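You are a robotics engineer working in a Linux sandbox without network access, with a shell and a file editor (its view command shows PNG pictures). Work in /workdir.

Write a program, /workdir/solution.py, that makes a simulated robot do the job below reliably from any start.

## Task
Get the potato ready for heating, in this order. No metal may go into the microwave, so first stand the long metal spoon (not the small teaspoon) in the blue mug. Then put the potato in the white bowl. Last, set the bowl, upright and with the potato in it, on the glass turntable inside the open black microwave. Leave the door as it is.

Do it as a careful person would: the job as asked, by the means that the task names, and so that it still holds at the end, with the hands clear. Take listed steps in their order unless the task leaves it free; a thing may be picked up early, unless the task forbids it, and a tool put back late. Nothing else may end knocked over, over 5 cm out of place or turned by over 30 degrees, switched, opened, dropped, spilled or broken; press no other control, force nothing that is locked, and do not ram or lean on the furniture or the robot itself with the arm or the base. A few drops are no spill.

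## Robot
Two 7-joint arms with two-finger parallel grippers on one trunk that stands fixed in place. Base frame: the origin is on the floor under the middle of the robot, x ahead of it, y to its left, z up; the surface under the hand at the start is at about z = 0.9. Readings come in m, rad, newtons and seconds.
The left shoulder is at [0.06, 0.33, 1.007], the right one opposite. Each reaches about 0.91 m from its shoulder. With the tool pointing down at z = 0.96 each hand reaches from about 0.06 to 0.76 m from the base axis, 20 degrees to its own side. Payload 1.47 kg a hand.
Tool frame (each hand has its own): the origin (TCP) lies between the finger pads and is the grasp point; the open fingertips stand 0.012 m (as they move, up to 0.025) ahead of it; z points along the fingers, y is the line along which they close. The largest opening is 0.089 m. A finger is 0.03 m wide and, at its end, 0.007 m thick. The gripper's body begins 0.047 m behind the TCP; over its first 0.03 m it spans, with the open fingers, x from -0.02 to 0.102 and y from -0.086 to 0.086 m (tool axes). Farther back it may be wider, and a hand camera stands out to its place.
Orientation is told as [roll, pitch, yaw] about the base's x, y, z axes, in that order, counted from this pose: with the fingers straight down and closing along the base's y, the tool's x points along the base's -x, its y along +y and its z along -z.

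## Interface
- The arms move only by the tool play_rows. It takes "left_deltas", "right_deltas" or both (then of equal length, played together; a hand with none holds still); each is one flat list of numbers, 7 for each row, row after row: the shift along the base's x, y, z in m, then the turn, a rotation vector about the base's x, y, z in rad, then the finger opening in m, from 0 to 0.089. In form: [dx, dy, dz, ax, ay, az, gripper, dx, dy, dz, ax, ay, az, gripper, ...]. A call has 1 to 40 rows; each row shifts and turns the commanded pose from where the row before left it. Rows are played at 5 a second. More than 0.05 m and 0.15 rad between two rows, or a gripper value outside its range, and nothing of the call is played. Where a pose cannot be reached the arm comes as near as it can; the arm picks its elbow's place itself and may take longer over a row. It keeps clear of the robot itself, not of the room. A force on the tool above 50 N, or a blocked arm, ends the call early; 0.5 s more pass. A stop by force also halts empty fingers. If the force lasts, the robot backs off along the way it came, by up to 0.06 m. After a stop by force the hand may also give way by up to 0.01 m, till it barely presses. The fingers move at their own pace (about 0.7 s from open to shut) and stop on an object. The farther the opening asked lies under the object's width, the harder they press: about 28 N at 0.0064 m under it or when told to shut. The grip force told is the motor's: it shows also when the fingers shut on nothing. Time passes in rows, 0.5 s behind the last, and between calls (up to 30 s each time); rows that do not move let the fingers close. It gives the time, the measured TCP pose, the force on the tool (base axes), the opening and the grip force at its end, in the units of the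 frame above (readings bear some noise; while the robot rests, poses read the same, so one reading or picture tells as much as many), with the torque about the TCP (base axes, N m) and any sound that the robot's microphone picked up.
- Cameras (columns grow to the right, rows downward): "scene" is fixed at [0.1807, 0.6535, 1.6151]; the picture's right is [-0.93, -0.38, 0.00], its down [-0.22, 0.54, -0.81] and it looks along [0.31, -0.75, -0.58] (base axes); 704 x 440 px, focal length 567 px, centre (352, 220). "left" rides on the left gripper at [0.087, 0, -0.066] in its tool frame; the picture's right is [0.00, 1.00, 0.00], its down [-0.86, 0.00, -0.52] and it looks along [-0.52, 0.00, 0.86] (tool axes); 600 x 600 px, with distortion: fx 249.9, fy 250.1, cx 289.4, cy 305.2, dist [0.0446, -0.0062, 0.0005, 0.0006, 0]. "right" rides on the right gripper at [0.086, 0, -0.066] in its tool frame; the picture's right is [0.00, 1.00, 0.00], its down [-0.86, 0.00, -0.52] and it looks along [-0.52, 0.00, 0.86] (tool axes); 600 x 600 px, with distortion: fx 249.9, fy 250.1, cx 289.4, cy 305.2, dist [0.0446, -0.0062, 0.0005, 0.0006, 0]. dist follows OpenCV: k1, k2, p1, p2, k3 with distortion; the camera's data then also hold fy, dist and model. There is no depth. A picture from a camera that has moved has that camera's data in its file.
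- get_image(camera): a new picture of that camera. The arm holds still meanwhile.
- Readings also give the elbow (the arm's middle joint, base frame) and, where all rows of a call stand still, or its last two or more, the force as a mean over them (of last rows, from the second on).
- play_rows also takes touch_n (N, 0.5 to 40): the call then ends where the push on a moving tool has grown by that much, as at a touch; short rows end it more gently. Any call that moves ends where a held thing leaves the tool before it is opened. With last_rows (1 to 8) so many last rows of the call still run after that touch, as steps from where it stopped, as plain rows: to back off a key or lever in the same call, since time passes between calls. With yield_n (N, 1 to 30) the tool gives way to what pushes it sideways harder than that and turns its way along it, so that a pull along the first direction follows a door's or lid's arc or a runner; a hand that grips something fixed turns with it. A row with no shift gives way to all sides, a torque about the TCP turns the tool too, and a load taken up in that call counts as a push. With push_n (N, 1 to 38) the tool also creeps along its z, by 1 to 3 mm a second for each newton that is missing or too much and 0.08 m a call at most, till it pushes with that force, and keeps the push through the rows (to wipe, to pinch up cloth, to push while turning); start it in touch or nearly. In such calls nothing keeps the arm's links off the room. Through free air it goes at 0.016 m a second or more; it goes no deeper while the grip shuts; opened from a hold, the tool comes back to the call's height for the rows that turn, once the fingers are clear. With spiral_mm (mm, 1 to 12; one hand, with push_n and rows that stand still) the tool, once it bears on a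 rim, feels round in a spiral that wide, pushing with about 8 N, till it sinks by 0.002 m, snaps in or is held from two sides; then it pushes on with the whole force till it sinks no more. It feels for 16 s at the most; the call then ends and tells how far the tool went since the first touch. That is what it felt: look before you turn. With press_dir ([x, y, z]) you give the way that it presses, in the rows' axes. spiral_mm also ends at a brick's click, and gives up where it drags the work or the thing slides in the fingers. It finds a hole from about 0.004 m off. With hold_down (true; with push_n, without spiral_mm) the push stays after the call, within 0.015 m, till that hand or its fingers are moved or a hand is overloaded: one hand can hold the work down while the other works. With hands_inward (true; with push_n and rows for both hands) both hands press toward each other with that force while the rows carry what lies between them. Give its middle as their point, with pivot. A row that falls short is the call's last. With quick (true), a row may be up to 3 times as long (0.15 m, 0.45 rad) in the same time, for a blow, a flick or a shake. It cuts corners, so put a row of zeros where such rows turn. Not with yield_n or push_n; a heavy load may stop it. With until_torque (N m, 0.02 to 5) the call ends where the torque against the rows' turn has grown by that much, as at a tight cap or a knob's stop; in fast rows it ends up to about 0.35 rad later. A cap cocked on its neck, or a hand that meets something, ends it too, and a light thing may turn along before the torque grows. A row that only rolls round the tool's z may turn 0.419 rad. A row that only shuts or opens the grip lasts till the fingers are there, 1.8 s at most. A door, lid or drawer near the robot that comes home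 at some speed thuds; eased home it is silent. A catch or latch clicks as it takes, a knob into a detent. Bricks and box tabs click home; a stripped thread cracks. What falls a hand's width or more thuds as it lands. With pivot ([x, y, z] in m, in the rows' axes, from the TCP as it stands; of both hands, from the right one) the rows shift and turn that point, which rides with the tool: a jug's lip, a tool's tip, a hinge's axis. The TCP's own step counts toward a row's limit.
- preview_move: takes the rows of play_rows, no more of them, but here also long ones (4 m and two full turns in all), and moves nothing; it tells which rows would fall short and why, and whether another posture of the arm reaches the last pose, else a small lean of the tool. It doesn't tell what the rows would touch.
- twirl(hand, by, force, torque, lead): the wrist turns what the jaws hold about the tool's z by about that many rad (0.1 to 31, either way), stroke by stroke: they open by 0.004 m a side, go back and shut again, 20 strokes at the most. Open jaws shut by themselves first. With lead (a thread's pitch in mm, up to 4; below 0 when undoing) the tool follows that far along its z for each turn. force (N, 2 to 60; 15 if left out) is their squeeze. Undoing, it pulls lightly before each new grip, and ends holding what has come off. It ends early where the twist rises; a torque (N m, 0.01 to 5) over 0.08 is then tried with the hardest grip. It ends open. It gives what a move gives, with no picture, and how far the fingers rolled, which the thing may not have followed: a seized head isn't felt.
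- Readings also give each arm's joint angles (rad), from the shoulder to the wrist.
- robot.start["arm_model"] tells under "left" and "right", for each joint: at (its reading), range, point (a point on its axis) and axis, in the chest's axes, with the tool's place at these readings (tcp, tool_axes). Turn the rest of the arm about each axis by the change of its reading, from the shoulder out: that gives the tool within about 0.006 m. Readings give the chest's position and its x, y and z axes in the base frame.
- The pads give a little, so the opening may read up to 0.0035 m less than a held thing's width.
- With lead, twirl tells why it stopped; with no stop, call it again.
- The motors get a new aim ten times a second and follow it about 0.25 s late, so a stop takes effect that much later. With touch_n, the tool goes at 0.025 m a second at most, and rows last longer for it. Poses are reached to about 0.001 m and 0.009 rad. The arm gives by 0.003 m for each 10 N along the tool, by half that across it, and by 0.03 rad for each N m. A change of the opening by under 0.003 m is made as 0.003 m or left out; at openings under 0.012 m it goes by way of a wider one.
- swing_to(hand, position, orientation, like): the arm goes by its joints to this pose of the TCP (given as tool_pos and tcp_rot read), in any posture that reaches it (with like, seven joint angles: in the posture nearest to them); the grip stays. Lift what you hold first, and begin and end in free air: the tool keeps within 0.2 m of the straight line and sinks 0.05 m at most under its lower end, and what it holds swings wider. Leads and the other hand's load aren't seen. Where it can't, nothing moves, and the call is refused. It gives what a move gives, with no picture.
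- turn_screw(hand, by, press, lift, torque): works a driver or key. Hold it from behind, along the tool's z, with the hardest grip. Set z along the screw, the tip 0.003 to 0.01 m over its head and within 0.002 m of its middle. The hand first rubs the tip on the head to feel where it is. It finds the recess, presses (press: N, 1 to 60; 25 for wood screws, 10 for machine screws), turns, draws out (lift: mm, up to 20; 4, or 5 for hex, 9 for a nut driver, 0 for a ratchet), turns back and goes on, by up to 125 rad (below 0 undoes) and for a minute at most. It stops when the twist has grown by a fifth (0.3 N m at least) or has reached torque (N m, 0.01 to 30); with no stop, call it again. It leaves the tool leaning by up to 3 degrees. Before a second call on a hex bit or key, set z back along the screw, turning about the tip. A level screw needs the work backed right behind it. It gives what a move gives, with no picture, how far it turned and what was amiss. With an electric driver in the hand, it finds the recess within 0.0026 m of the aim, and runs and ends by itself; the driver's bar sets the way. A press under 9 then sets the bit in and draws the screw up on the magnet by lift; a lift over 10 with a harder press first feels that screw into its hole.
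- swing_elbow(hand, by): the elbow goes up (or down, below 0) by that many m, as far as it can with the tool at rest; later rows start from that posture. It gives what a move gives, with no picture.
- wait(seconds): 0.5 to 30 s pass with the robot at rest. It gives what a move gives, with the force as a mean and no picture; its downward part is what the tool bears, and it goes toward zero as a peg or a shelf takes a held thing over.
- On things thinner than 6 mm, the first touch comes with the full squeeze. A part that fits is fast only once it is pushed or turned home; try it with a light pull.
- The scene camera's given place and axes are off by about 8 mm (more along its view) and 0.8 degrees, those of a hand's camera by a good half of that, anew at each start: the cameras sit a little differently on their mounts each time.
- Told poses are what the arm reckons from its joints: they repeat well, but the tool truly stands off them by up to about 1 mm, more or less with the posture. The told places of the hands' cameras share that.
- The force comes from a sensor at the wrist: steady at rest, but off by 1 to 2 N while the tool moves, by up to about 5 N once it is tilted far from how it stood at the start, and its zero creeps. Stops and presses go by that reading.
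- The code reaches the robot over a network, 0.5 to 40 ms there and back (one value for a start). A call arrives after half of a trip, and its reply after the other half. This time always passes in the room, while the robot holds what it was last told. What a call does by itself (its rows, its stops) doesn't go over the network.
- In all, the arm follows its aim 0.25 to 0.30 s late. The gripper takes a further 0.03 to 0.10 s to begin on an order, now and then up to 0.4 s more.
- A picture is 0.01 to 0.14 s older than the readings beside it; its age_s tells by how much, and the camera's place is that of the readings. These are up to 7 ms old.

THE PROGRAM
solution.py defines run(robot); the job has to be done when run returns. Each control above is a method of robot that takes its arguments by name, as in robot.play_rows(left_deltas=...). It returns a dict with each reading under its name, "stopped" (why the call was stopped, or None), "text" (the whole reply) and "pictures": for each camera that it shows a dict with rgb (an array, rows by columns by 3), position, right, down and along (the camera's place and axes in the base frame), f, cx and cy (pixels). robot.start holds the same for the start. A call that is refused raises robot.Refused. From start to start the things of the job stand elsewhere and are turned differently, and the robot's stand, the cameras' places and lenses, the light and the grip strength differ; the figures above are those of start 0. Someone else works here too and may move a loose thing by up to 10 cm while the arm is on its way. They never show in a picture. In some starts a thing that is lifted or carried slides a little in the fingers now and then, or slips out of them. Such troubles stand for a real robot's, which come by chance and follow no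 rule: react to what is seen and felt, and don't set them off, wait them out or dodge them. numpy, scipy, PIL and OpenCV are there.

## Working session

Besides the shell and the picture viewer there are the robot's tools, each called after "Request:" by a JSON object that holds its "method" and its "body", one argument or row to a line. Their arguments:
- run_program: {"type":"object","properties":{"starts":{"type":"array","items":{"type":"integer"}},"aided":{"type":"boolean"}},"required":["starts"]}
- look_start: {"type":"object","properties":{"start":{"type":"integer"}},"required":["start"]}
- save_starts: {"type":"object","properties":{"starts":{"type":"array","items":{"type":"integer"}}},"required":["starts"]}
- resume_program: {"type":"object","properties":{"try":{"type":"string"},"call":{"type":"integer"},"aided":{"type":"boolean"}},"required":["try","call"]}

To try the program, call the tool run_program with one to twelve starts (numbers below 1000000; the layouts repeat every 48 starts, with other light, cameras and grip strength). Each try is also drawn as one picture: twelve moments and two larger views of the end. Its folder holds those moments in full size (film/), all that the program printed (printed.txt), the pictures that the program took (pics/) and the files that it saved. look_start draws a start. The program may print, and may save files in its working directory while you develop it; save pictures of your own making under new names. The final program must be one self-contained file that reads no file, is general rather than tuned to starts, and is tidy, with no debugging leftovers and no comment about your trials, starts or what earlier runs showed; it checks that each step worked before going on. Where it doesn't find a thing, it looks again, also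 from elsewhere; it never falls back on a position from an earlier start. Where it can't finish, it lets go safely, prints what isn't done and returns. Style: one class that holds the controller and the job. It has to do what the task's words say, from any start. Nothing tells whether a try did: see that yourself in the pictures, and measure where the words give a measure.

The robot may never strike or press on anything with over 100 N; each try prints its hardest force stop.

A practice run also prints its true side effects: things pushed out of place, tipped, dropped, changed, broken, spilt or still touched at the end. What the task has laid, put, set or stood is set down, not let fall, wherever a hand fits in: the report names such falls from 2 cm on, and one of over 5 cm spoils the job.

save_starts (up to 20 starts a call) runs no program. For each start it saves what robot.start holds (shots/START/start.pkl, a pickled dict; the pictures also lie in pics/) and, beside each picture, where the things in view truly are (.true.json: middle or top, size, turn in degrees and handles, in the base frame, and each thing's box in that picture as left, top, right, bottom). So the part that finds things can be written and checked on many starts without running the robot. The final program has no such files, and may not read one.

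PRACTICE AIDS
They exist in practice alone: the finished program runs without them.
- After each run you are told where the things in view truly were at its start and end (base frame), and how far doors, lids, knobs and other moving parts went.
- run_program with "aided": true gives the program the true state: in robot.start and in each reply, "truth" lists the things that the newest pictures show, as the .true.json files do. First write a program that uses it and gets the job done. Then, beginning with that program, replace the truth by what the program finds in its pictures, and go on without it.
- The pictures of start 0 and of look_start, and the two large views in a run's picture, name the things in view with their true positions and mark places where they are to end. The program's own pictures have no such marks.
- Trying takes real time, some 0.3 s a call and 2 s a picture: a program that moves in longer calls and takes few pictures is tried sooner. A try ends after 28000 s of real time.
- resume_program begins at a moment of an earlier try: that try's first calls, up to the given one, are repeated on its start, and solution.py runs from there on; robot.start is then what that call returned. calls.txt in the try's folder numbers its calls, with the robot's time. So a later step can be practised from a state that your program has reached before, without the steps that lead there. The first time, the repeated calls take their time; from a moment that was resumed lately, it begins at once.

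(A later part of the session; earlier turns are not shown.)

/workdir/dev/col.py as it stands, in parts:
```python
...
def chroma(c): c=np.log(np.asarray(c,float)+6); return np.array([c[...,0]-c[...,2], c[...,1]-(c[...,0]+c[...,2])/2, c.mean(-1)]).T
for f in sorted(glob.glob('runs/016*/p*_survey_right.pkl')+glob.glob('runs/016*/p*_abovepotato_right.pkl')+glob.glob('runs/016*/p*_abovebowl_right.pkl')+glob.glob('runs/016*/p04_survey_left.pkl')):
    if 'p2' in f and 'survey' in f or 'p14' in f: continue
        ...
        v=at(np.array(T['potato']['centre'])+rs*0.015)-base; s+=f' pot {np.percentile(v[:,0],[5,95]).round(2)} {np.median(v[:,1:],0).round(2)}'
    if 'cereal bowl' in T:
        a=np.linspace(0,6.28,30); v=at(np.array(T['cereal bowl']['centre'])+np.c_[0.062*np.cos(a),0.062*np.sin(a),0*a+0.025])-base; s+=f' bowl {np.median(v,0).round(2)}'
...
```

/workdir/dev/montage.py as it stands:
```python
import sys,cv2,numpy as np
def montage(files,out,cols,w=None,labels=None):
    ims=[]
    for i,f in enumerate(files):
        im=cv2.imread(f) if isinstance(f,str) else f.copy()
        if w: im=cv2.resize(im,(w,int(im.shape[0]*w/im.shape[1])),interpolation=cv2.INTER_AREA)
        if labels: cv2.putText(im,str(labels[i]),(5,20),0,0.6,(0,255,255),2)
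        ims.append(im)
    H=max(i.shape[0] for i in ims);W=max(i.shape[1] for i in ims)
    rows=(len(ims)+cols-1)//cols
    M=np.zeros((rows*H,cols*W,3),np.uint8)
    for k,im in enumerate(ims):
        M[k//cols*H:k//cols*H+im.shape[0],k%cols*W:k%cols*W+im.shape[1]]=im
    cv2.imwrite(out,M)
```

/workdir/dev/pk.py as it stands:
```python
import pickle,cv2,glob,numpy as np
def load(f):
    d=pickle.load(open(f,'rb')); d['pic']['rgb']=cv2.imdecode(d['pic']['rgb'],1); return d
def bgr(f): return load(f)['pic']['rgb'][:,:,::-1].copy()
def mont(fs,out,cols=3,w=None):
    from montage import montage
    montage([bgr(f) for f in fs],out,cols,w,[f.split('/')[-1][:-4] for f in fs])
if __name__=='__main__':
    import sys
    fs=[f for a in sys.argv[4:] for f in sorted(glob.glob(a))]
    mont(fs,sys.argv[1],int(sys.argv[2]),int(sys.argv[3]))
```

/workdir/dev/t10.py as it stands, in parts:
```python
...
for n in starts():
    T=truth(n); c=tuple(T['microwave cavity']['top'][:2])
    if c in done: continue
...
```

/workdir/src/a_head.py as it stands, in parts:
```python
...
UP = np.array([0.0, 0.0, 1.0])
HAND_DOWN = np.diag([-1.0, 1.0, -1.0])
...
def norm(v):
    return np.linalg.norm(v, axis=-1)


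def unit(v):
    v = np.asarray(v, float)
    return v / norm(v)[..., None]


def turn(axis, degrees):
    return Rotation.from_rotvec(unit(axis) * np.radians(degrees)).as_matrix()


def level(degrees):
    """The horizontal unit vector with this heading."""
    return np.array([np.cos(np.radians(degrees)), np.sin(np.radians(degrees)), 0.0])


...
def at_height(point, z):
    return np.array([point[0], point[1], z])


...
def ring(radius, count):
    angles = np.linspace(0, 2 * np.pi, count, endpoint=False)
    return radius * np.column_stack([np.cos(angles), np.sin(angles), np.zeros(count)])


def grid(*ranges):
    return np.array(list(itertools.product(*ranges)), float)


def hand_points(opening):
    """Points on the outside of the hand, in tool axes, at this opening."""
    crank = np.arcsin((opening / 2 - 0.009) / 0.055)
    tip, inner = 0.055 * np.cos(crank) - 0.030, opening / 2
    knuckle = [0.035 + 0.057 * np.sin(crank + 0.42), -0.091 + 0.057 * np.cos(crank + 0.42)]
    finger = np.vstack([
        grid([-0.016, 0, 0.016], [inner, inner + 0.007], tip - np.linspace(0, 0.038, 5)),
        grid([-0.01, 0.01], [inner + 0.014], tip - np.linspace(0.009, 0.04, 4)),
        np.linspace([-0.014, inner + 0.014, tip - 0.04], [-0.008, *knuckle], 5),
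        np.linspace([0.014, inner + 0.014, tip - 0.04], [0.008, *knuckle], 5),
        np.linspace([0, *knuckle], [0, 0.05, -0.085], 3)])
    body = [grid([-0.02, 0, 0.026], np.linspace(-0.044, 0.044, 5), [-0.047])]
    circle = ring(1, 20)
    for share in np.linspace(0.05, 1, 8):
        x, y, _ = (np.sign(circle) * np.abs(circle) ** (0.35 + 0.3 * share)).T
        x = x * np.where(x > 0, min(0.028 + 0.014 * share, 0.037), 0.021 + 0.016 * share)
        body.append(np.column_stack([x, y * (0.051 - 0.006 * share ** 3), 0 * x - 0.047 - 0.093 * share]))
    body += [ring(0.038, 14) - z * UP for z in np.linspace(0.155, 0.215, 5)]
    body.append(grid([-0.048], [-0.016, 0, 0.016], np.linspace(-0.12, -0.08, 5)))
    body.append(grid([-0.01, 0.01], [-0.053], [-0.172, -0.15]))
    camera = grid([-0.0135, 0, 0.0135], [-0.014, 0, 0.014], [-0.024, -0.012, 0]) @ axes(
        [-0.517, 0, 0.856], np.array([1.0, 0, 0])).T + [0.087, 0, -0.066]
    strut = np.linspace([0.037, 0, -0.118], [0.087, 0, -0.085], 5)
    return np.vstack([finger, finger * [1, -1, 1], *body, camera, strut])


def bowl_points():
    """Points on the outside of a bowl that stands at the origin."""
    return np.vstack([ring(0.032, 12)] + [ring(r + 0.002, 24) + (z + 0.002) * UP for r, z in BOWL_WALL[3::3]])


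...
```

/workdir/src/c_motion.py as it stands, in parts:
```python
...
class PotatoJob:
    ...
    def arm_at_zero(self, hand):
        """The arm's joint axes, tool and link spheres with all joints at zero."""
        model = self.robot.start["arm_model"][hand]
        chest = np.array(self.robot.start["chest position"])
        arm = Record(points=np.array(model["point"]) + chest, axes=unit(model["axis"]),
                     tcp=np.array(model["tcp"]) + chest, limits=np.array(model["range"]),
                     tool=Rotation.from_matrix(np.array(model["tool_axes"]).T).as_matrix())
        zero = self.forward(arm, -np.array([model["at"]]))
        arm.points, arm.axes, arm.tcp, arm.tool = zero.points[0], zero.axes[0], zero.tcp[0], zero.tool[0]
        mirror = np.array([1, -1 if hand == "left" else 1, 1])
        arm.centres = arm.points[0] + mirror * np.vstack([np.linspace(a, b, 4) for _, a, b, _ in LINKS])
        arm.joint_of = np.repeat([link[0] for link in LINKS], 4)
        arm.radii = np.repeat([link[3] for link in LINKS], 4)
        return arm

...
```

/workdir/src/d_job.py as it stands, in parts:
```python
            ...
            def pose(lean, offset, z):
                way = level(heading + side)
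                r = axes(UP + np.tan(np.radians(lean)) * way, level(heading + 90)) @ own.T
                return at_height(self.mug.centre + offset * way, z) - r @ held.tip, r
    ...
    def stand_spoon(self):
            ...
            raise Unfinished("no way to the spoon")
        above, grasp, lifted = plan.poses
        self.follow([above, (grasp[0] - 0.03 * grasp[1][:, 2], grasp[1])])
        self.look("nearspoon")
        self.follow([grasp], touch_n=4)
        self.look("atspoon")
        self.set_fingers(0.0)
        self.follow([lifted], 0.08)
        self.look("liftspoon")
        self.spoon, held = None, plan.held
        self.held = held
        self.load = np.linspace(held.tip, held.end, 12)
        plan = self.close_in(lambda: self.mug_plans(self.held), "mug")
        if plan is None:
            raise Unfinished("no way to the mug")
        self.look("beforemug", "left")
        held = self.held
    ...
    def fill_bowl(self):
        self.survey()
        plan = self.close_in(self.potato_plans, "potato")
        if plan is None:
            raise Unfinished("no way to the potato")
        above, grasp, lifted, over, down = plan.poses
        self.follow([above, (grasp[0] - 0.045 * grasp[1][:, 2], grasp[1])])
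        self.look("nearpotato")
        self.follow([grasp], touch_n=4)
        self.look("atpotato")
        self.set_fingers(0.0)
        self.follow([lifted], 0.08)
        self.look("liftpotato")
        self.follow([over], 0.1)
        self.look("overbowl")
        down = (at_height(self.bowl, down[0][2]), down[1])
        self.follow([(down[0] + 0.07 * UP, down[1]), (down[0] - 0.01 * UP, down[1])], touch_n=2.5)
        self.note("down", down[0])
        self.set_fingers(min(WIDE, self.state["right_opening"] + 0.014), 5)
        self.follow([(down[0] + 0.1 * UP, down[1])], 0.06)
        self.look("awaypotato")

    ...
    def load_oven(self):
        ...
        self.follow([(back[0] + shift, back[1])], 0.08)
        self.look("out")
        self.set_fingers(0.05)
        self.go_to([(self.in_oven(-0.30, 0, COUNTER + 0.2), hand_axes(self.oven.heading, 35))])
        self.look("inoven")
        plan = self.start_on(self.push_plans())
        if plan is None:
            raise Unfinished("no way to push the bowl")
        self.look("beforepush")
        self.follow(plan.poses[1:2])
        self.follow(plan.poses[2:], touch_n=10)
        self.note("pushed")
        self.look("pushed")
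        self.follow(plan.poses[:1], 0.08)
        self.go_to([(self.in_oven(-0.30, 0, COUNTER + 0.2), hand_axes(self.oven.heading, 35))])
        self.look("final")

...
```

View /tmp/v/m.png

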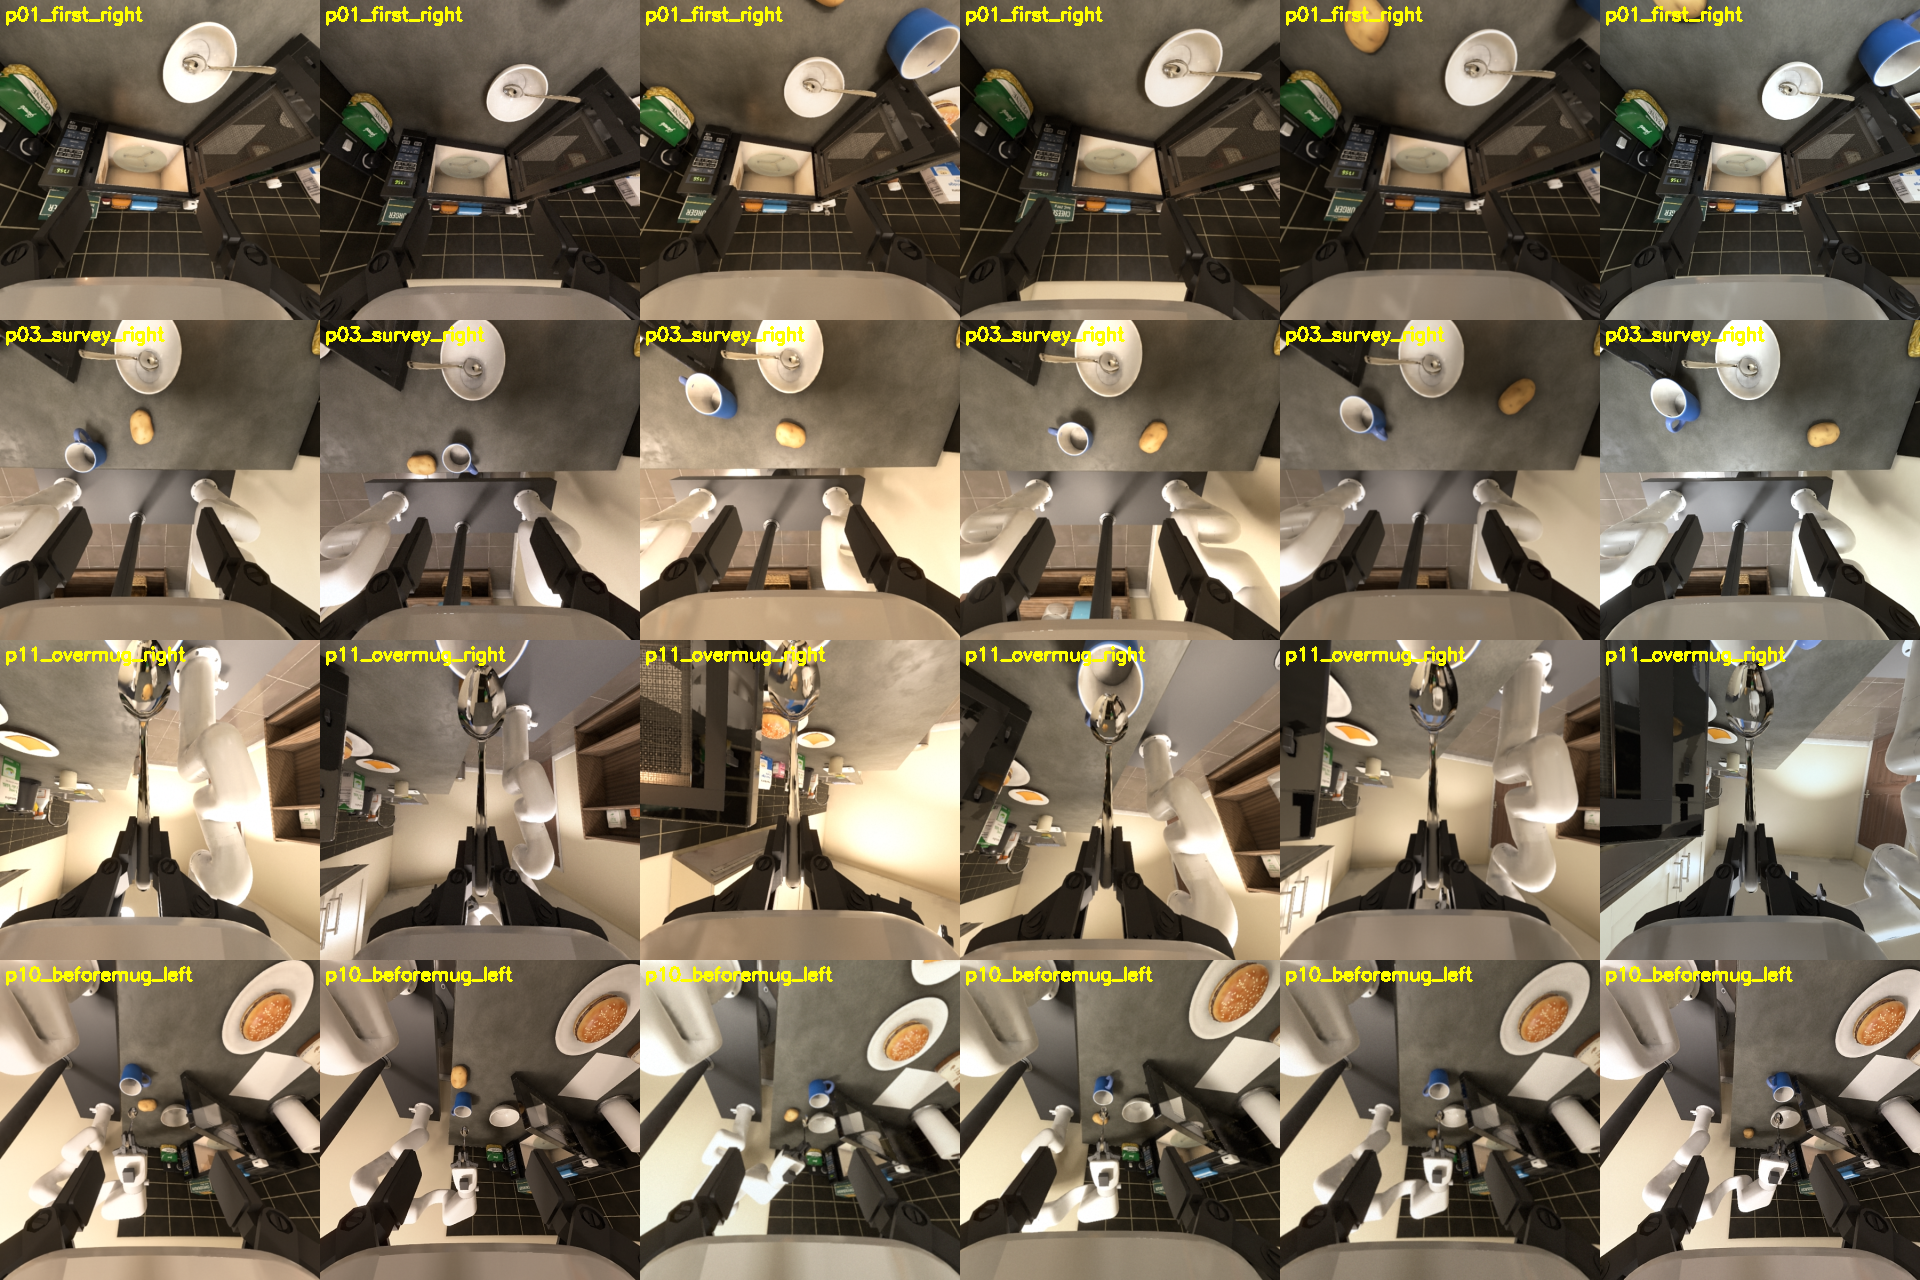

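```bash
cd /workdir; cat > src/b_see.py <<'E'


# ---------------------------------------------------------------- pictures

def view_of(picture, tool, opening, mount):
    """A hand camera's picture freed of distortion, with maps of its colours and of where the hand hides nothing."""
    focal, centre = np.array([picture["f"], picture["fy"]]), np.array([picture["cx"], picture["cy"]])
    lens = np.vstack([np.column_stack([np.diag(focal), centre]), UP])
    maps = cv2.initUndistortRectifyMap(lens, np.array(picture["dist"]), None, lens, picture["rgb"].shape[1::-1], cv2.CV_32FC1)
    rgb = cv2.remap(picture["rgb"].astype(np.float32), *maps, cv2.INTER_LINEAR, borderMode=cv2.BORDER_REPLICATE)
    rgb = cv2.GaussianBlur(rgb, (0, 0), 0.6)
    logs = np.log(cv2.GaussianBlur(rgb, (0, 0), 1.0) + 8)
    light = logs.mean(-1)
    red, green, blue = np.moveaxis(logs - light[..., None] - np.median(logs - light[..., None], axis=(0, 1)), -1, 0)
    warmth = (red + green) / 2 - blue
    colours = {"blue": np.clip((blue - red - 0.15) / 0.5, 0, 1),
               "yellow": np.clip((np.minimum(warmth, red - blue) - 0.1) / 0.25, 0, 1),
               "light": light}
    colours["white"] = light - colours["blue"] - colours["yellow"]
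    told = Rotation.from_matrix(np.column_stack([picture[name] for name in ("right", "down", "along")])).as_matrix()
    view = Record(rgb=rgb, colours=colours, focal=focal, centre=centre, mount=mount,
                  position=np.array(picture["position"]), axes=told)
    view.open = cv2.remap(np.ones(light.shape, np.uint8), *maps, cv2.INTER_NEAREST)
    for part in hand_parts(opening):
        pixels = project(view, part @ tool[1].T + tool[0])
        cv2.fillConvexPoly(view.open, cv2.convexHull(np.clip(pixels, -3000, 3000).astype(np.int32)), 0)
    view.open = cv2.erode(view.open, np.ones((9, 9)), borderValue=0)
    return view


def eye(view):
    """The camera's place and axes, with the error of its mount allowed for."""
    return view.position + view.axes @ view.mount[:3], view.axes @ cv2.Rodrigues(view.mount[3:])[0]


def project(view, points):
    position, frame = eye(view)
    local = (points - position) @ frame
    return local[..., :2] / np.maximum(local[..., 2:], 0.002) * view.focal + view.centre


def sample(image, pixels):
    flat = np.clip(pixels, -1000, 2000).astype(np.float32).reshape(-1, pixels.shape[-2], 2)
    values = cv2.remap(image, flat, None, cv2.INTER_LINEAR, borderMode=cv2.BORDER_CONSTANT)
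    return values.reshape(pixels.shape[:-1] + image.shape[2:])


def placed(points, pose):
    return points @ pose[1].T + pose[0]


def outline(view, shape, pose, count):
    """Evenly spread places on a thing's outline: its own points, their pixels and outward normals, and which are in view."""
    position, _ = eye(view)
    cloud = placed(shape.points, pose)
    pixels, rays = project(view, cloud), unit(cloud - position)
    first = cv2.convexHull(pixels.astype(np.float32), returnPoints=False).ravel() if shape.convex else np.arange(len(cloud))
    second = np.roll(first, -1)
    way = np.append(0, np.cumsum(norm(rays[second] - rays[first]) + 1e-9))
    legs, shares = np.divmod(np.interp((np.arange(count) + 0.5) / count * way[-1], way, np.arange(len(way))), 1)
    area = np.sum(pixels[first, 0] * pixels[second, 1] - pixels[first, 1] * pixels[second, 0])
    first, second = first[legs.astype(int)], second[legs.astype(int)]
    points = shape.points[first] + shares[:, None] * (shape.points[second] - shape.points[first])
    normals = unit(pixels[second] - pixels[first] + 1e-9)[:, ::-1] * [1, -1] * (1 if area > 0 else -1)
    pixels = project(view, placed(points, pose))
    return Record(view=view, points=points, pixels=pixels, normals=normals, seen=sample(view.open, pixels) > 0)


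def edges(marks, colour, reach):
    """How far out from each place on an outline the likeliest edge lies, in pixels, and how clear that is (0 to 1)."""
    offsets = np.arange(-reach - 3, reach + 3.1, 0.5)
    lines = marks.pixels[:, None] + offsets[:, None] * marks.normals[:, None]
    along = marks.normals[:, None, ::-1] * [1, -1]
    rgb = np.mean([sample(marks.view.rgb, lines + side * along) for side in (-1, 0, 1)], axis=0)
    change = norm(rgb[:, 8:-4] - rgb[:, 4:-8]) / np.sqrt(rgb[:, 6:-6].mean(-1) + 20)
    if colour:
        shade = sample(marks.view.colours[colour], lines)
        change *= np.clip((shade[:, :-12] - shade[:, 12:]) / 0.25, 0, 1)
    offsets = offsets[6:-6]
    peaks = change * (change >= ndimage.maximum_filter1d(change, 3))
    best = np.argmax(np.sqrt(peaks) * np.exp(-0.5 * (offsets / reach) ** 2), axis=1)
    weights = change ** 2 * (np.abs(offsets - offsets[best, None]) < 1.1) + 1e-9
    strength = peaks[np.arange(len(best)), best]
    return weights @ offsets / weights.sum(1), strength ** 2 / (strength ** 2 + 1.0) * marks.seen


def misses(marks, pose):
    """By how many pixels the outline of a thing at this pose misses the edges found, weighted by their clearness."""
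    return ((project(marks.view, placed(marks.points, pose)) - marks.pixels) * marks.normals).sum(1) * marks.weights
E
python3 - <<'E'
import re
s=open('/workdir/src/a_head.py').read()
old=s[s.index('def hand_points'):s.index('def bowl_points')]
new='''def finger_points(opening):
    """Points on the left finger, in tool axes: on its pad, and on the links behind."""
    crank = np.arcsin((opening / 2 - 0.009) / 0.055)
    tip, inner = 0.055 * np.cos(crank) - 0.030, opening / 2
    knuckle = [0.035 + 0.057 * np.sin(crank + 0.42), -0.091 + 0.057 * np.cos(crank + 0.42)]
    pad = np.vstack([grid([-0.016, 0, 0.016], [inner, inner + 0.007], tip - np.linspace(0, 0.038, 5)),
                     grid([-0.01, 0.01], [inner + 0.014], tip - np.linspace(0.009, 0.04, 4))])
    links = [np.linspace([x * 0.014, inner + 0.014, tip - 0.04], [x * 0.008, *knuckle], 5) for x in (-1, 1)]
    return pad, np.vstack(links + [np.linspace([0, *knuckle], [0, 0.05, -0.085], 3)])


def hand_parts(opening):
    """The convex parts of a hand that its own camera sees."""
    pad, links = finger_points(opening)
    links = np.vstack([links, grid([0.016], [opening / 2], [-0.015]), grid([0.016], [0.01], [-0.05])])
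    body = grid([0.029], [-0.035, 0.035], [-0.047]), grid([0.032], [-0.052, 0.052], [-0.055, -0.085])
    return [pad, links, pad * [1, -1, 1], links * [1, -1, 1], np.vstack(body)]


def hand_points(opening):
    """Points on the outside of the hand, in tool axes, at this opening."""
    finger = np.vstack(finger_points(opening))
'''+old[old.index('    body = [grid([-0.02, 0, 0.026]'):]
open('/workdir/src/a_head.py','w').write(s.replace(old,new))
E
cat > dev/see.py <<'E'
import sys,glob,pickle; sys.path.insert(0,'/workdir/dev')
import pk
from montage import montage
exec(open('/workdir/src/a_head.py').read()+open('/workdir/src/b_see.py').read())
def tool_of(last,hand): return np.array(last[hand+'_tool_pos']), Rotation.from_euler('xyz',last[hand+'_tcp_rot']).as_matrix()@HAND_DOWN
def lv(f,mount=None):
    d=pk.load(f); hand='left' if f.endswith('left.pkl') else 'right'
    v=view_of(d['pic'],tool_of(d['last'],hand),d['last'][hand+'_opening'],np.zeros(6) if mount is None else mount)
    v.tool=tool_of(d['last'],hand); v.hand=hand; v.last=d['last']; v.name=f.split('/')[-2][4:]+' '+f.split('/')[-1][:-4]
    v.T={t['name']:t for t in d.get('truth',[]) if t.get('centre',[0,0])[1]<0.5}
    return v
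def canvas(v,mask=False):
    im=np.clip(v.rgb[:,:,::-1],0,255).astype(np.uint8).copy()
    if mask: im[v.open==0]=im[v.open==0]//2+np.array([0,0,90],np.uint8)
    return im
def dots(im,px,col=(0,255,0),k=1,r=1):
    for p in px:
        if np.abs(p).max()<3000: cv2.circle(im,tuple(int(x) for x in np.round(((p+0.5)*k-0.5)*16)),int(r*16),col,-1,cv2.LINE_AA,4)
def crop(v,px_list,size=300,pad=15,cols=((0,255,0),(0,0,255),(255,0,255),(255,255,0))):
    a=np.clip(np.vstack(px_list),0,599); c=(a.min(0)+a.max(0))/2; h=(a.max(0)-a.min(0)).max()/2+pad; k=size/(2*h); o=c-h
    im=cv2.warpAffine(canvas(v),np.array([[k,0,-k*o[0]],[0,k,-k*o[1]]]),(size,size),flags=cv2.INTER_CUBIC)
    for px,col in zip(px_list,cols): dots(im,(px-o)*k,col,r=1.1)
    return im
E
python3 - <<'E'
import sys; sys.path.insert(0,'/workdir/dev')
from see import *
fs=['runs/016_start0/p03_survey_right.pkl','runs/016_start0/p05_abovespoon_right.pkl','runs/016_start17/p11_overmug_right.pkl','runs/016_start15/p03_survey_right.pkl']
ims=[]
for f in fs:
    v=lv(f); ims.append(canvas(v,True))
    for c in ('yellow','blue'): ims.append(cv2.cvtColor((v.colours[c]*255).astype(np.uint8),cv2.COLOR_GRAY2BGR))
montage(ims,'/tmp/v/m.png',6,320)
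E
```

```text
(no output)
```

View /tmp/v/m.png

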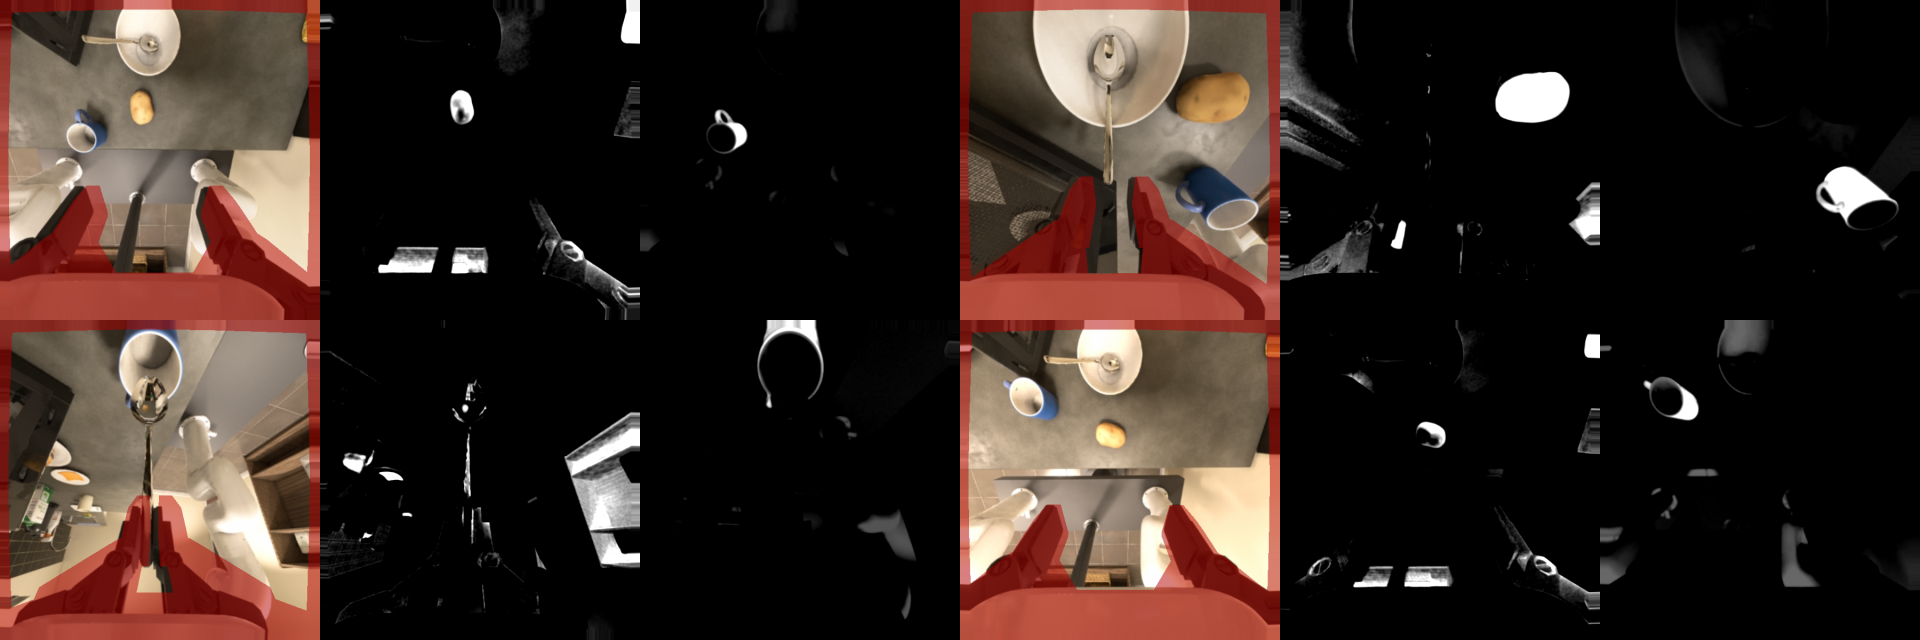

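```bash
cd /workdir; python3 - <<'E'
s=open('/workdir/src/b_see.py').read()
old=s[s.index('    red, green, blue ='):s.index('    warmth =')]
new='''    tint = logs - light[..., None]
    cast = np.median(tint, axis=(0, 1)) * np.clip((5.6 - light[..., None]) / 0.45, 0, 1)  # highlights lose the cast
    red, green, blue = np.moveaxis(tint - cast, -1, 0)
'''
open('/workdir/src/b_see.py','w').write(s.replace(old,new))
E
cat > dev/ba.py <<'E'
from see import *
def lathe(profile,n=48): return np.vstack([ring(r,n)+z*UP for r,z in profile])
G0=dict(of=-0.148,orr=-0.160,ol=0.142,ofl=0.947,oc=1.143, b0=0.032,b1=0.046,b2=0.057,b3=0.064,b4=0.069,b5=0.0745,bh=0.066, m0=0.039,m1=0.039,mh=0.094)
def shapes(G):
    return {'microwave cavity':Record(points=np.array([[G['of'],y,z] for y,z in ((G['orr'],G['ofl']),(G['ol'],G['ofl']),(G['ol'],G['oc']),(G['orr'],G['oc']))]),convex=True,colour='light'),
     'cereal bowl':Record(points=lathe([(G['b0'],0),(G['b1'],0.014),(G['b2'],0.025),(G['b3'],0.037),(G['b4'],0.049),(G['b5'],G['bh'])]),convex=True,colour='white'),
     'mug':Record(points=lathe([(G['m0'],0.003),(G['m1'],G['mh'])]),convex=True,colour=None)}
def tpose(n,t):
    c=np.array(t['centre'])
    if n=='microwave cavity': return at_height(c,0),turn(UP,t['yaw']+90)
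    if n=='cereal bowl': return at_height(c,0.9),np.eye(3)
    return at_height(c-0.019*level(t['yaw']),0.9),np.eye(3)
def mark(v,sh,pose,reach,count=80):
    m=outline(v,sh,pose,count); off,m.weights=edges(m,sh.colour,reach); m.guess=m.pixels; m.pixels=m.pixels+off[:,None]*m.normals; m.off=off; return m
TAGS={'microwave cavity':('first','oven','inoven','final','beforepush'),'cereal bowl':('first','survey','abovespoon','liftspoon','abovepotato','awaypotato','abovebowl'),'mug':('survey','abovespoon','liftspoon')}
def load_run(run):
    mounts={'left':np.zeros(6),'right':np.zeros(6)}; vs=[]
    for f in sorted(glob.glob(f'/workdir/runs/{run}/p*.pkl')):
        tag=f.split('_')[-2]; hand=f.split('_')[-1][:-4]
        if any(tag in t for t in TAGS.values()):
            v=lv(f,mounts[hand]); v.tag=tag; vs.append(v)
    return mounts,vs
def calib(mounts,vs,G,reaches=(14,8,4,2)):
    S=shapes(G)
    for reach in reaches:
        ms=[]
        for v in vs:
            for n,tags in TAGS.items():
                if v.tag in tags and n in v.T:
                    pose=tpose(n,v.T[n]); m=mark(v,S[n],pose,reach); m.pose=pose; m.n=n; ms.append(m)
        def res(x):
            mounts['right'][:]=x[:6]; mounts['left'][:]=x[6:]
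            return np.concatenate([misses(m,m.pose) for m in ms]+[x/np.tile([0.004]*3+[0.006]*3,2)*0.5])
        x=optimize.least_squares(res,np.r_[mounts['right'],mounts['left']],loss='cauchy',f_scale=reach/3,x_scale=0.001).x; res(x)
    return ms
if __name__=='__main__':
    out={}
    for run in sys.argv[1:]:
        mounts,vs=load_run(run); ms=calib(mounts,vs,G0); out[run]=mounts
        print(run,{h:np.r_[m[:3]*1000,np.degrees(m[3:])].round(2).tolist() for h,m in mounts.items()})
        if run==sys.argv[1]:
            montage([crop(m.view,[m.guess[m.seen],m.pixels[m.weights>0.5]],270) for m in ms if m.seen.sum()>10][:28],'/tmp/v/m.png',7,270)
    pickle.dump(out,open('/tmp/mounts.pkl','wb'))
E
cd dev; time python3 ba.py 016_start0 016_start1 016_start4 016_start9 016_start15 016_start17
```

```text
Traceback (most recent call last):
  File "/workdir/dev/ba.py", line 39, in <module>
    mounts,vs=load_run(run); ms=calib(mounts,vs,G0); out[run]=mounts
                                ~~~~~^^^^^^^^^^^^^^
  File "/workdir/dev/ba.py", line 30, in calib
    pose=tpose(n,v.T[n]); m=mark(v,S[n],pose,reach); m.pose=pose; m.n=n; ms.append(m)
  File "/workdir/dev/ba.py", line 9, in tpose
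    c=np.array(t['centre'])
               ~^^^^^^^^^^
KeyError: 'centre'

real	0m2.235s
user	0m2.001s
sys	0m0.362s
```

View /tmp/v/m.png

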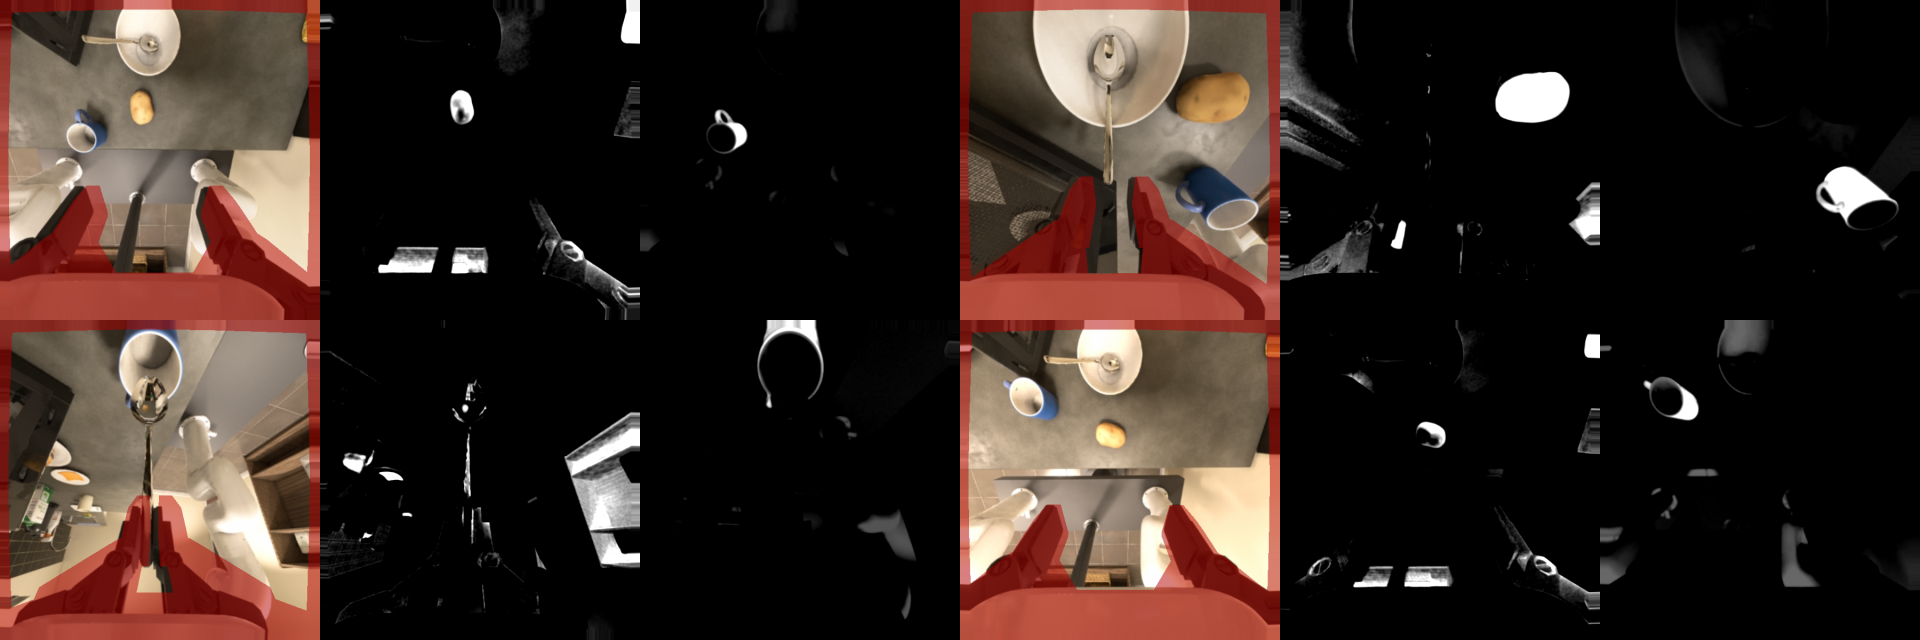

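```bash
cd /workdir/dev; sed -i "s/c=np.array(t\['centre'\])/c=np.array(t.get('centre',t.get('top')))/" ba.py; time python3 ba.py 016_start0 016_start1 016_start4 016_start9 016_start15 016_start17
```

```text
016_start0 {'left': [5.81, -17.56, -3.67, -1.72, -0.08, -2.01], 'right': [7.79, 2.08, 3.64, 0.13, 0.27, -0.65]}
016_start1 {'left': [4.58, 8.11, 6.45, 0.31, 0.2, 0.64], 'right': [-4.93, -7.24, -2.9, 0.42, -0.4, 0.4]}
016_start4 {'left': [7.42, -6.98, -0.55, -0.51, 0.08, -1.63], 'right': [3.18, -0.49, -2.62, 0.44, -0.61, 0.31]}
016_start9 {'left': [-0.74, -9.03, 2.45, -0.58, 0.15, 0.12], 'right': [3.48, -5.78, -5.19, 0.09, 0.21, 0.44]}
016_start15 {'left': [2.09, -4.15, 7.08, -0.66, -0.34, -1.94], 'right': [0.39, 3.72, 2.68, 0.34, 0.36, 0.2]}
016_start17 {'left': [8.76, -0.52, -1.33, 0.25, 0.01, -0.73], 'right': [7.08, -5.98, 2.75, 0.08, 0.35, -1.04]}
real	0m13.570s
user	0m17.185s
sys	0m0.781s
```

View /tmp/v/m.png

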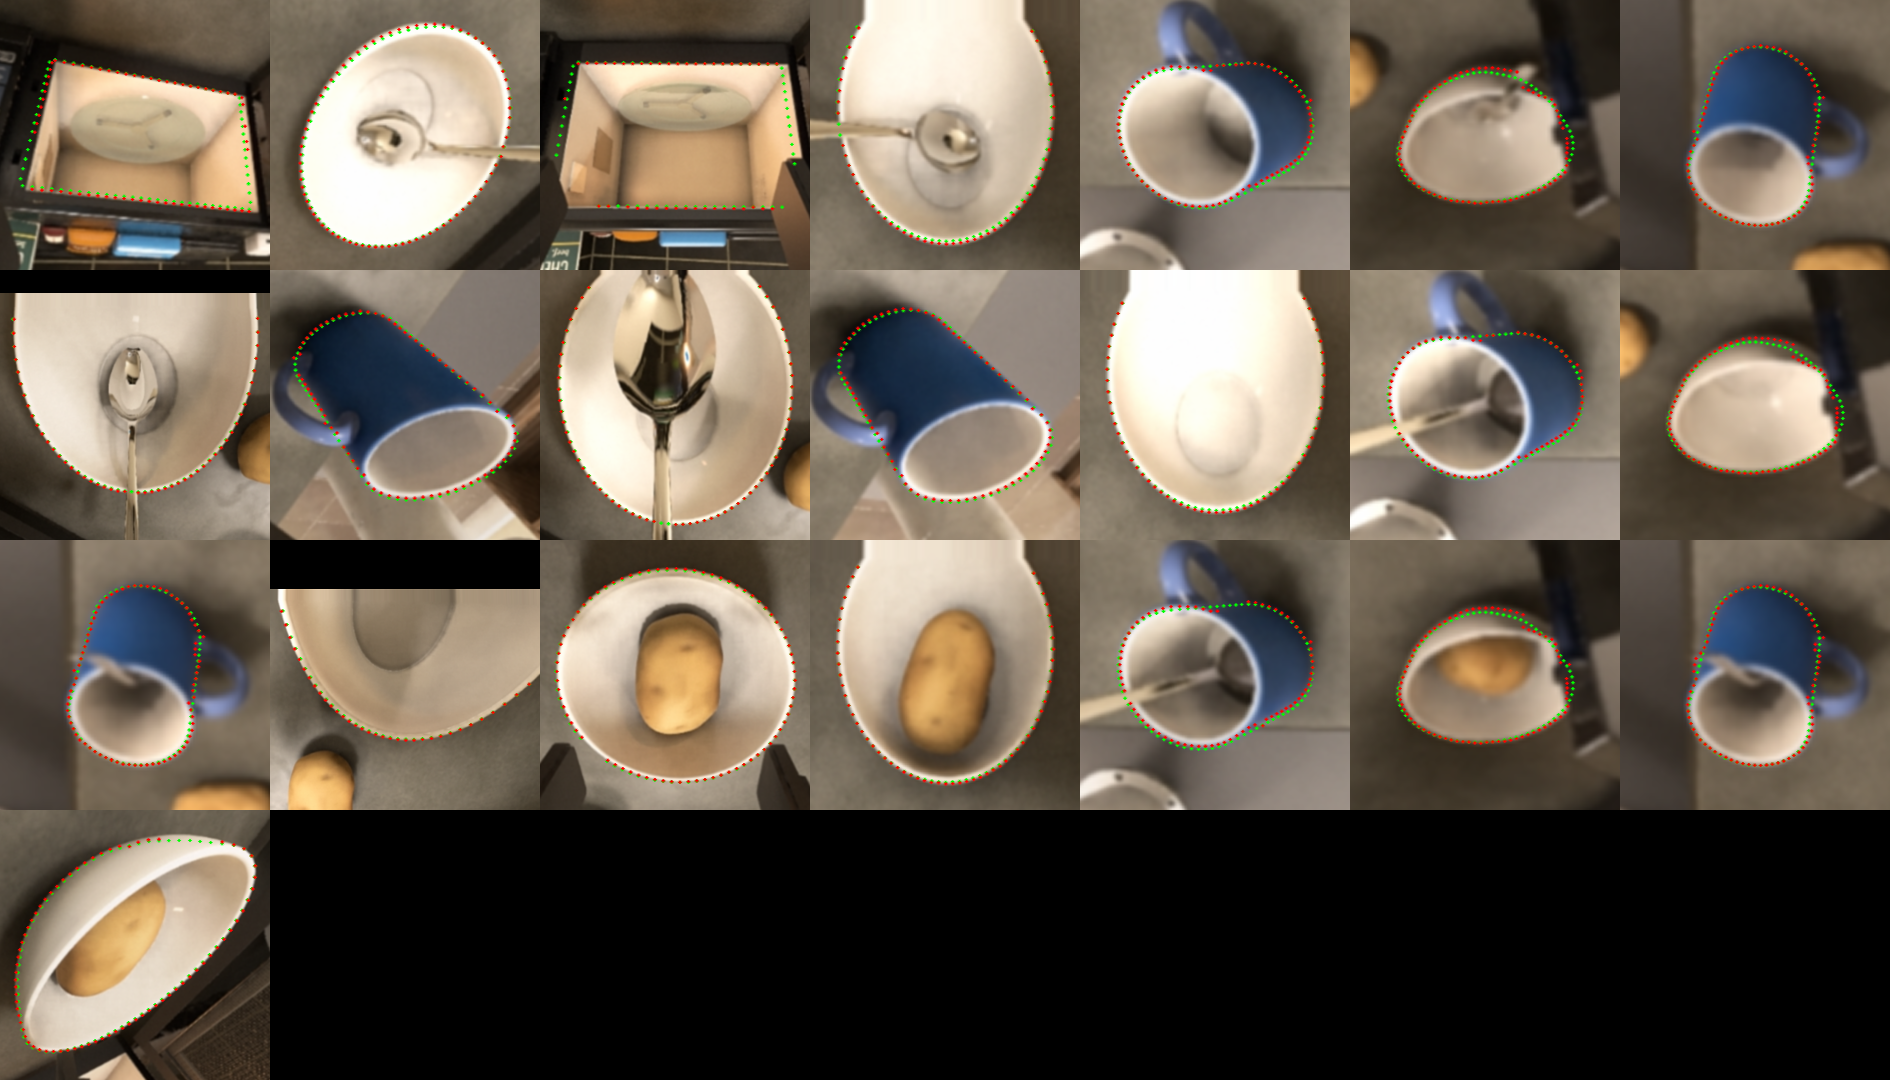

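```bash
cd /workdir/dev; cat > ba2.py <<'E'
from ba import *
runs=['016_start0','016_start1','016_start4','016_start9','016_start15','016_start17']
G=dict(G0); G.update(orr=-0.155,ol=0.147,ofb=-0.148,bx=0,by=0,moff=0.019,oyaw=0.0,of2=-0.148)
def shapes(G):
    return {'microwave cavity':Record(points=np.array([[G['ofb'],G['orr'],G['ofl']],[G['ofb'],G['ol'],G['ofl']],[G['of'],G['ol'],G['oc']],[G['of'],G['orr'],G['oc']]])@turn(UP,G['oyaw']*100).T,convex=True,colour='light'),
     'cereal bowl':Record(points=lathe([(G['b0'],0),(G['b1'],0.014),(G['b2'],0.025),(G['b3'],0.037),(G['b4'],0.049),(G['b5'],G['bh'])])+[G['bx'],G['by'],0],convex=True,colour='white'),
     'mug':Record(points=lathe([(G['m0'],0.003),(G['m1'],G['mh'])])+[0.019-G['moff'],0,0],convex=True,colour=None)}
def tp(n,t):
    p,r=tpose(n,t)
    return (p,turn(UP,t['yaw'])) if n=='mug' else (p,r)
def outline_idx(view, shape, pose, count):
    m=outline(view,shape,pose,count)
    ident=np.eye(len(shape.points))
    # recover mixing
    position,_=eye(view); cloud=placed(shape.points,pose); pixels,rays=project(view,cloud),unit(cloud-position)
    first=cv2.convexHull(pixels.astype(np.float32),returnPoints=False).ravel(); second=np.roll(first,-1)
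    way=np.append(0,np.cumsum(norm(rays[second]-rays[first])+1e-9))
    legs,shares=np.divmod(np.interp((np.arange(count)+0.5)/count*way[-1],way,np.arange(len(way))),1)
    m.a,m.b,m.s=first[legs.astype(int)],second[legs.astype(int)],shares[:,None]
    return m
R=[load_run(r) for r in runs]
old=pickle.load(open('/tmp/mounts.pkl','rb'))
for r,(mounts,vs) in zip(runs,R):
    mounts['right'][:]=old[r]['right']; oven=[v.T['microwave cavity'] for v in vs if 'microwave cavity' in v.T][0]
    for v in vs: v.T['microwave cavity']=oven; v.f0=v.focal.copy(); v.colours={k:v.colours[k] for k in ('light','white')}
keys=[k for k in G if k not in('of2',)]
fs=np.zeros(len(runs))
for reach in (10,5,3,2):
    S=shapes(G); ms=[]
    for mounts,vs in R:
        for v in vs:
            if v.hand=='left': continue
            for n,tags in TAGS.items():
                if v.tag in tags and n in v.T:
                    pose=tp(n,v.T[n]); m=outline_idx(v,S[n],pose,80); off,m.weights=edges(m,S[n].colour,reach); m.guess=m.pixels; m.pixels=m.pixels+off[:,None]*m.normals; m.pose=pose; m.n=n; ms.append(m)
    g0=np.array([G[k] for k in keys])
    def res(x):
        G.update(zip(keys,x[:len(keys)])); S=shapes(G); y=x[len(keys):].reshape(-1,7)
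        for (mounts,vs),yy in zip(R,y):
            mounts['right'][:]=yy[:6]
            for v in vs: v.focal=v.f0*(1+yy[6])
        out=[]
        for m in ms:
            P=S[m.n].points; m.points=P[m.a]+m.s*(P[m.b]-P[m.a]); out.append(misses(m,m.pose))
        return np.concatenate(out+[(x[:len(keys)]-g0)/0.01,(y/[0.004,0.004,0.004,0.006,0.006,0.006,FS]*0.5).ravel()])
    FS=float(sys.argv[1])
    x0=np.r_[g0,np.concatenate([np.r_[m['right'],f] for (m,_),f in zip(R,fs)])]
    x=optimize.least_squares(res,x0,loss='cauchy',f_scale=reach/3,x_scale=0.001,max_nfev=12).x; e=res(x); fs=x[len(keys):].reshape(-1,7)[:,6]
print({k:round(float(v),4) for k,v in G.items()})
for r,(m,_),f in zip(runs,R,fs): print(r,np.r_[m['right'][:3]*1000,np.degrees(m['right'][3:])].round(2),round(f,4))
import collections
D=collections.defaultdict(list)
for m in ms: D[m.n,m.view.tag]+=list(misses(m,m.pose)[m.weights>0.5])
for k,v in D.items(): print(k,len(v),np.round([np.mean(v),np.std(v)],2))
pickle.dump({r:m for r,(m,_) in zip(runs,R)},open('/tmp/mounts2.pkl','wb'))
montage([crop(m.view,[m.guess[m.seen],m.pixels[m.weights>0.5]],380) for m in ms if m.n=='microwave cavity'][:10],'/tmp/v/m.png',5,380)
E
time python3 ba2.py 0.005
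```

```text
{'of': -0.1436, 'orr': -0.154, 'ol': 0.155, 'ofl': 0.9476, 'oc': 1.1485, 'b0': 0.0284, 'b1': 0.0447, 'b2': 0.0573, 'b3': 0.0657, 'b4': 0.0715, 'b5': 0.0753, 'bh': 0.0687, 'm0': 0.0375, 'm1': 0.0394, 'mh': 0.0958, 'ofb': -0.1445, 'bx': -0.0002, 'by': -0.0, 'moff': 0.0178, 'oyaw': 0.0028, 'of2': -0.148}
016_start0 [ 8.59  4.19 -0.16  0.23 -0.02 -0.48] 0.0053
016_start1 [-4.4  -5.36 -7.5   0.3  -0.3   0.14] 0.001
016_start4 [ 2.33  0.76 -7.07  0.22 -0.24  0.18] -0.0006
016_start9 [  3.64  -4.09 -10.88  -0.05   0.15   0.48] 0.0071
016_start15 [ 1.24  5.17 -1.8   0.1  -0.09  0.58] 0.0029
016_start17 [ 6.23 -3.71 -1.68  0.08  0.26 -0.67] 0.0013
('microwave cavity', 'first') 476 [-0.32  0.55]
('cereal bowl', 'first') 476 [0.08 0.7 ]
('microwave cavity', 'oven') 371 [-0.22  0.66]
('cereal bowl', 'survey') 1117 [-0.05  0.53]
('mug', 'survey') 1430 [-0.03  0.65]
('cereal bowl', 'abovespoon') 321 [-0.01  0.75]
('mug', 'abovespoon') 380 [0.11 0.64]
('cereal bowl', 'liftspoon') 426 [0.08 0.62]
('mug', 'liftspoon') 383 [0.06 0.56]
('cereal bowl', 'abovepotato') 174 [0.04 0.64]
('cereal bowl', 'awaypotato') 463 [0.14 0.79]
('cereal bowl', 'abovebowl') 456 [-0.08  1.21]
('microwave cavity', 'inoven') 357 [0.1  0.72]
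('microwave cavity', 'beforepush') 372 [0.18 0.88]
('microwave cavity', 'final') 357 [0.11 0.67]
real	0m39.723s
user	0m43.148s
sys	0m1.903s
```

```bash
cd /workdir/dev; cat >> ba2.py <<'E'
im=np.full((1200,1800,3),255,np.uint8)
for i,(mounts,vs) in enumerate(R):
    o=np.array([i%3*600,i//3*600])
    for m in ms:
        if m.view.mount is mounts['right']:
            e=misses(m,m.pose)/np.maximum(m.weights,1e-6)
            for p,n,ee,w in zip(m.pixels,m.normals,e,m.weights):
                if w>0.5: cv2.line(im,tuple((p+o).astype(int).tolist()),tuple((p+o-n*ee*15).astype(int).tolist()),{'mug':(255,0,0),'cereal bowl':(0,140,0),'microwave cavity':(0,0,255)}[m.n],1,cv2.LINE_AA); cv2.circle(im,tuple((p+o).astype(int).tolist()),1,(0,0,0),-1)
cv2.imwrite('/tmp/v/r.png',im)
E
time python3 ba2.py 0.00001 | head -7
```

```text
{'of': -0.1434, 'orr': -0.1546, 'ol': 0.1554, 'ofl': 0.9476, 'oc': 1.149, 'b0': 0.0262, 'b1': 0.0454, 'b2': 0.0573, 'b3': 0.0657, 'b4': 0.0715, 'b5': 0.0752, 'bh': 0.0688, 'm0': 0.0373, 'm1': 0.0394, 'mh': 0.0962, 'ofb': -0.1441, 'bx': -0.0002, 'by': -0.0, 'moff': 0.0178, 'oyaw': 0.0025, 'of2': -0.148}
016_start0 [ 8.65  3.89  0.61  0.13 -0.03 -0.47] 0.0
016_start1 [-4.39 -5.42 -7.53  0.26 -0.31  0.15] -0.0
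016_start4 [ 2.45  0.68 -7.63  0.17 -0.27  0.19] -0.0
016_start9 [ 3.63 -4.46 -9.67 -0.15  0.16  0.49] 0.0
016_start15 [ 1.37  4.95 -1.45  0.03 -0.12  0.59] -0.0
016_start17 [ 5.96 -4.98 -1.66 -0.12  0.29 -0.7 ] 0.0
real	0m37.348s
user	0m41.020s
sys	0m1.659s
```

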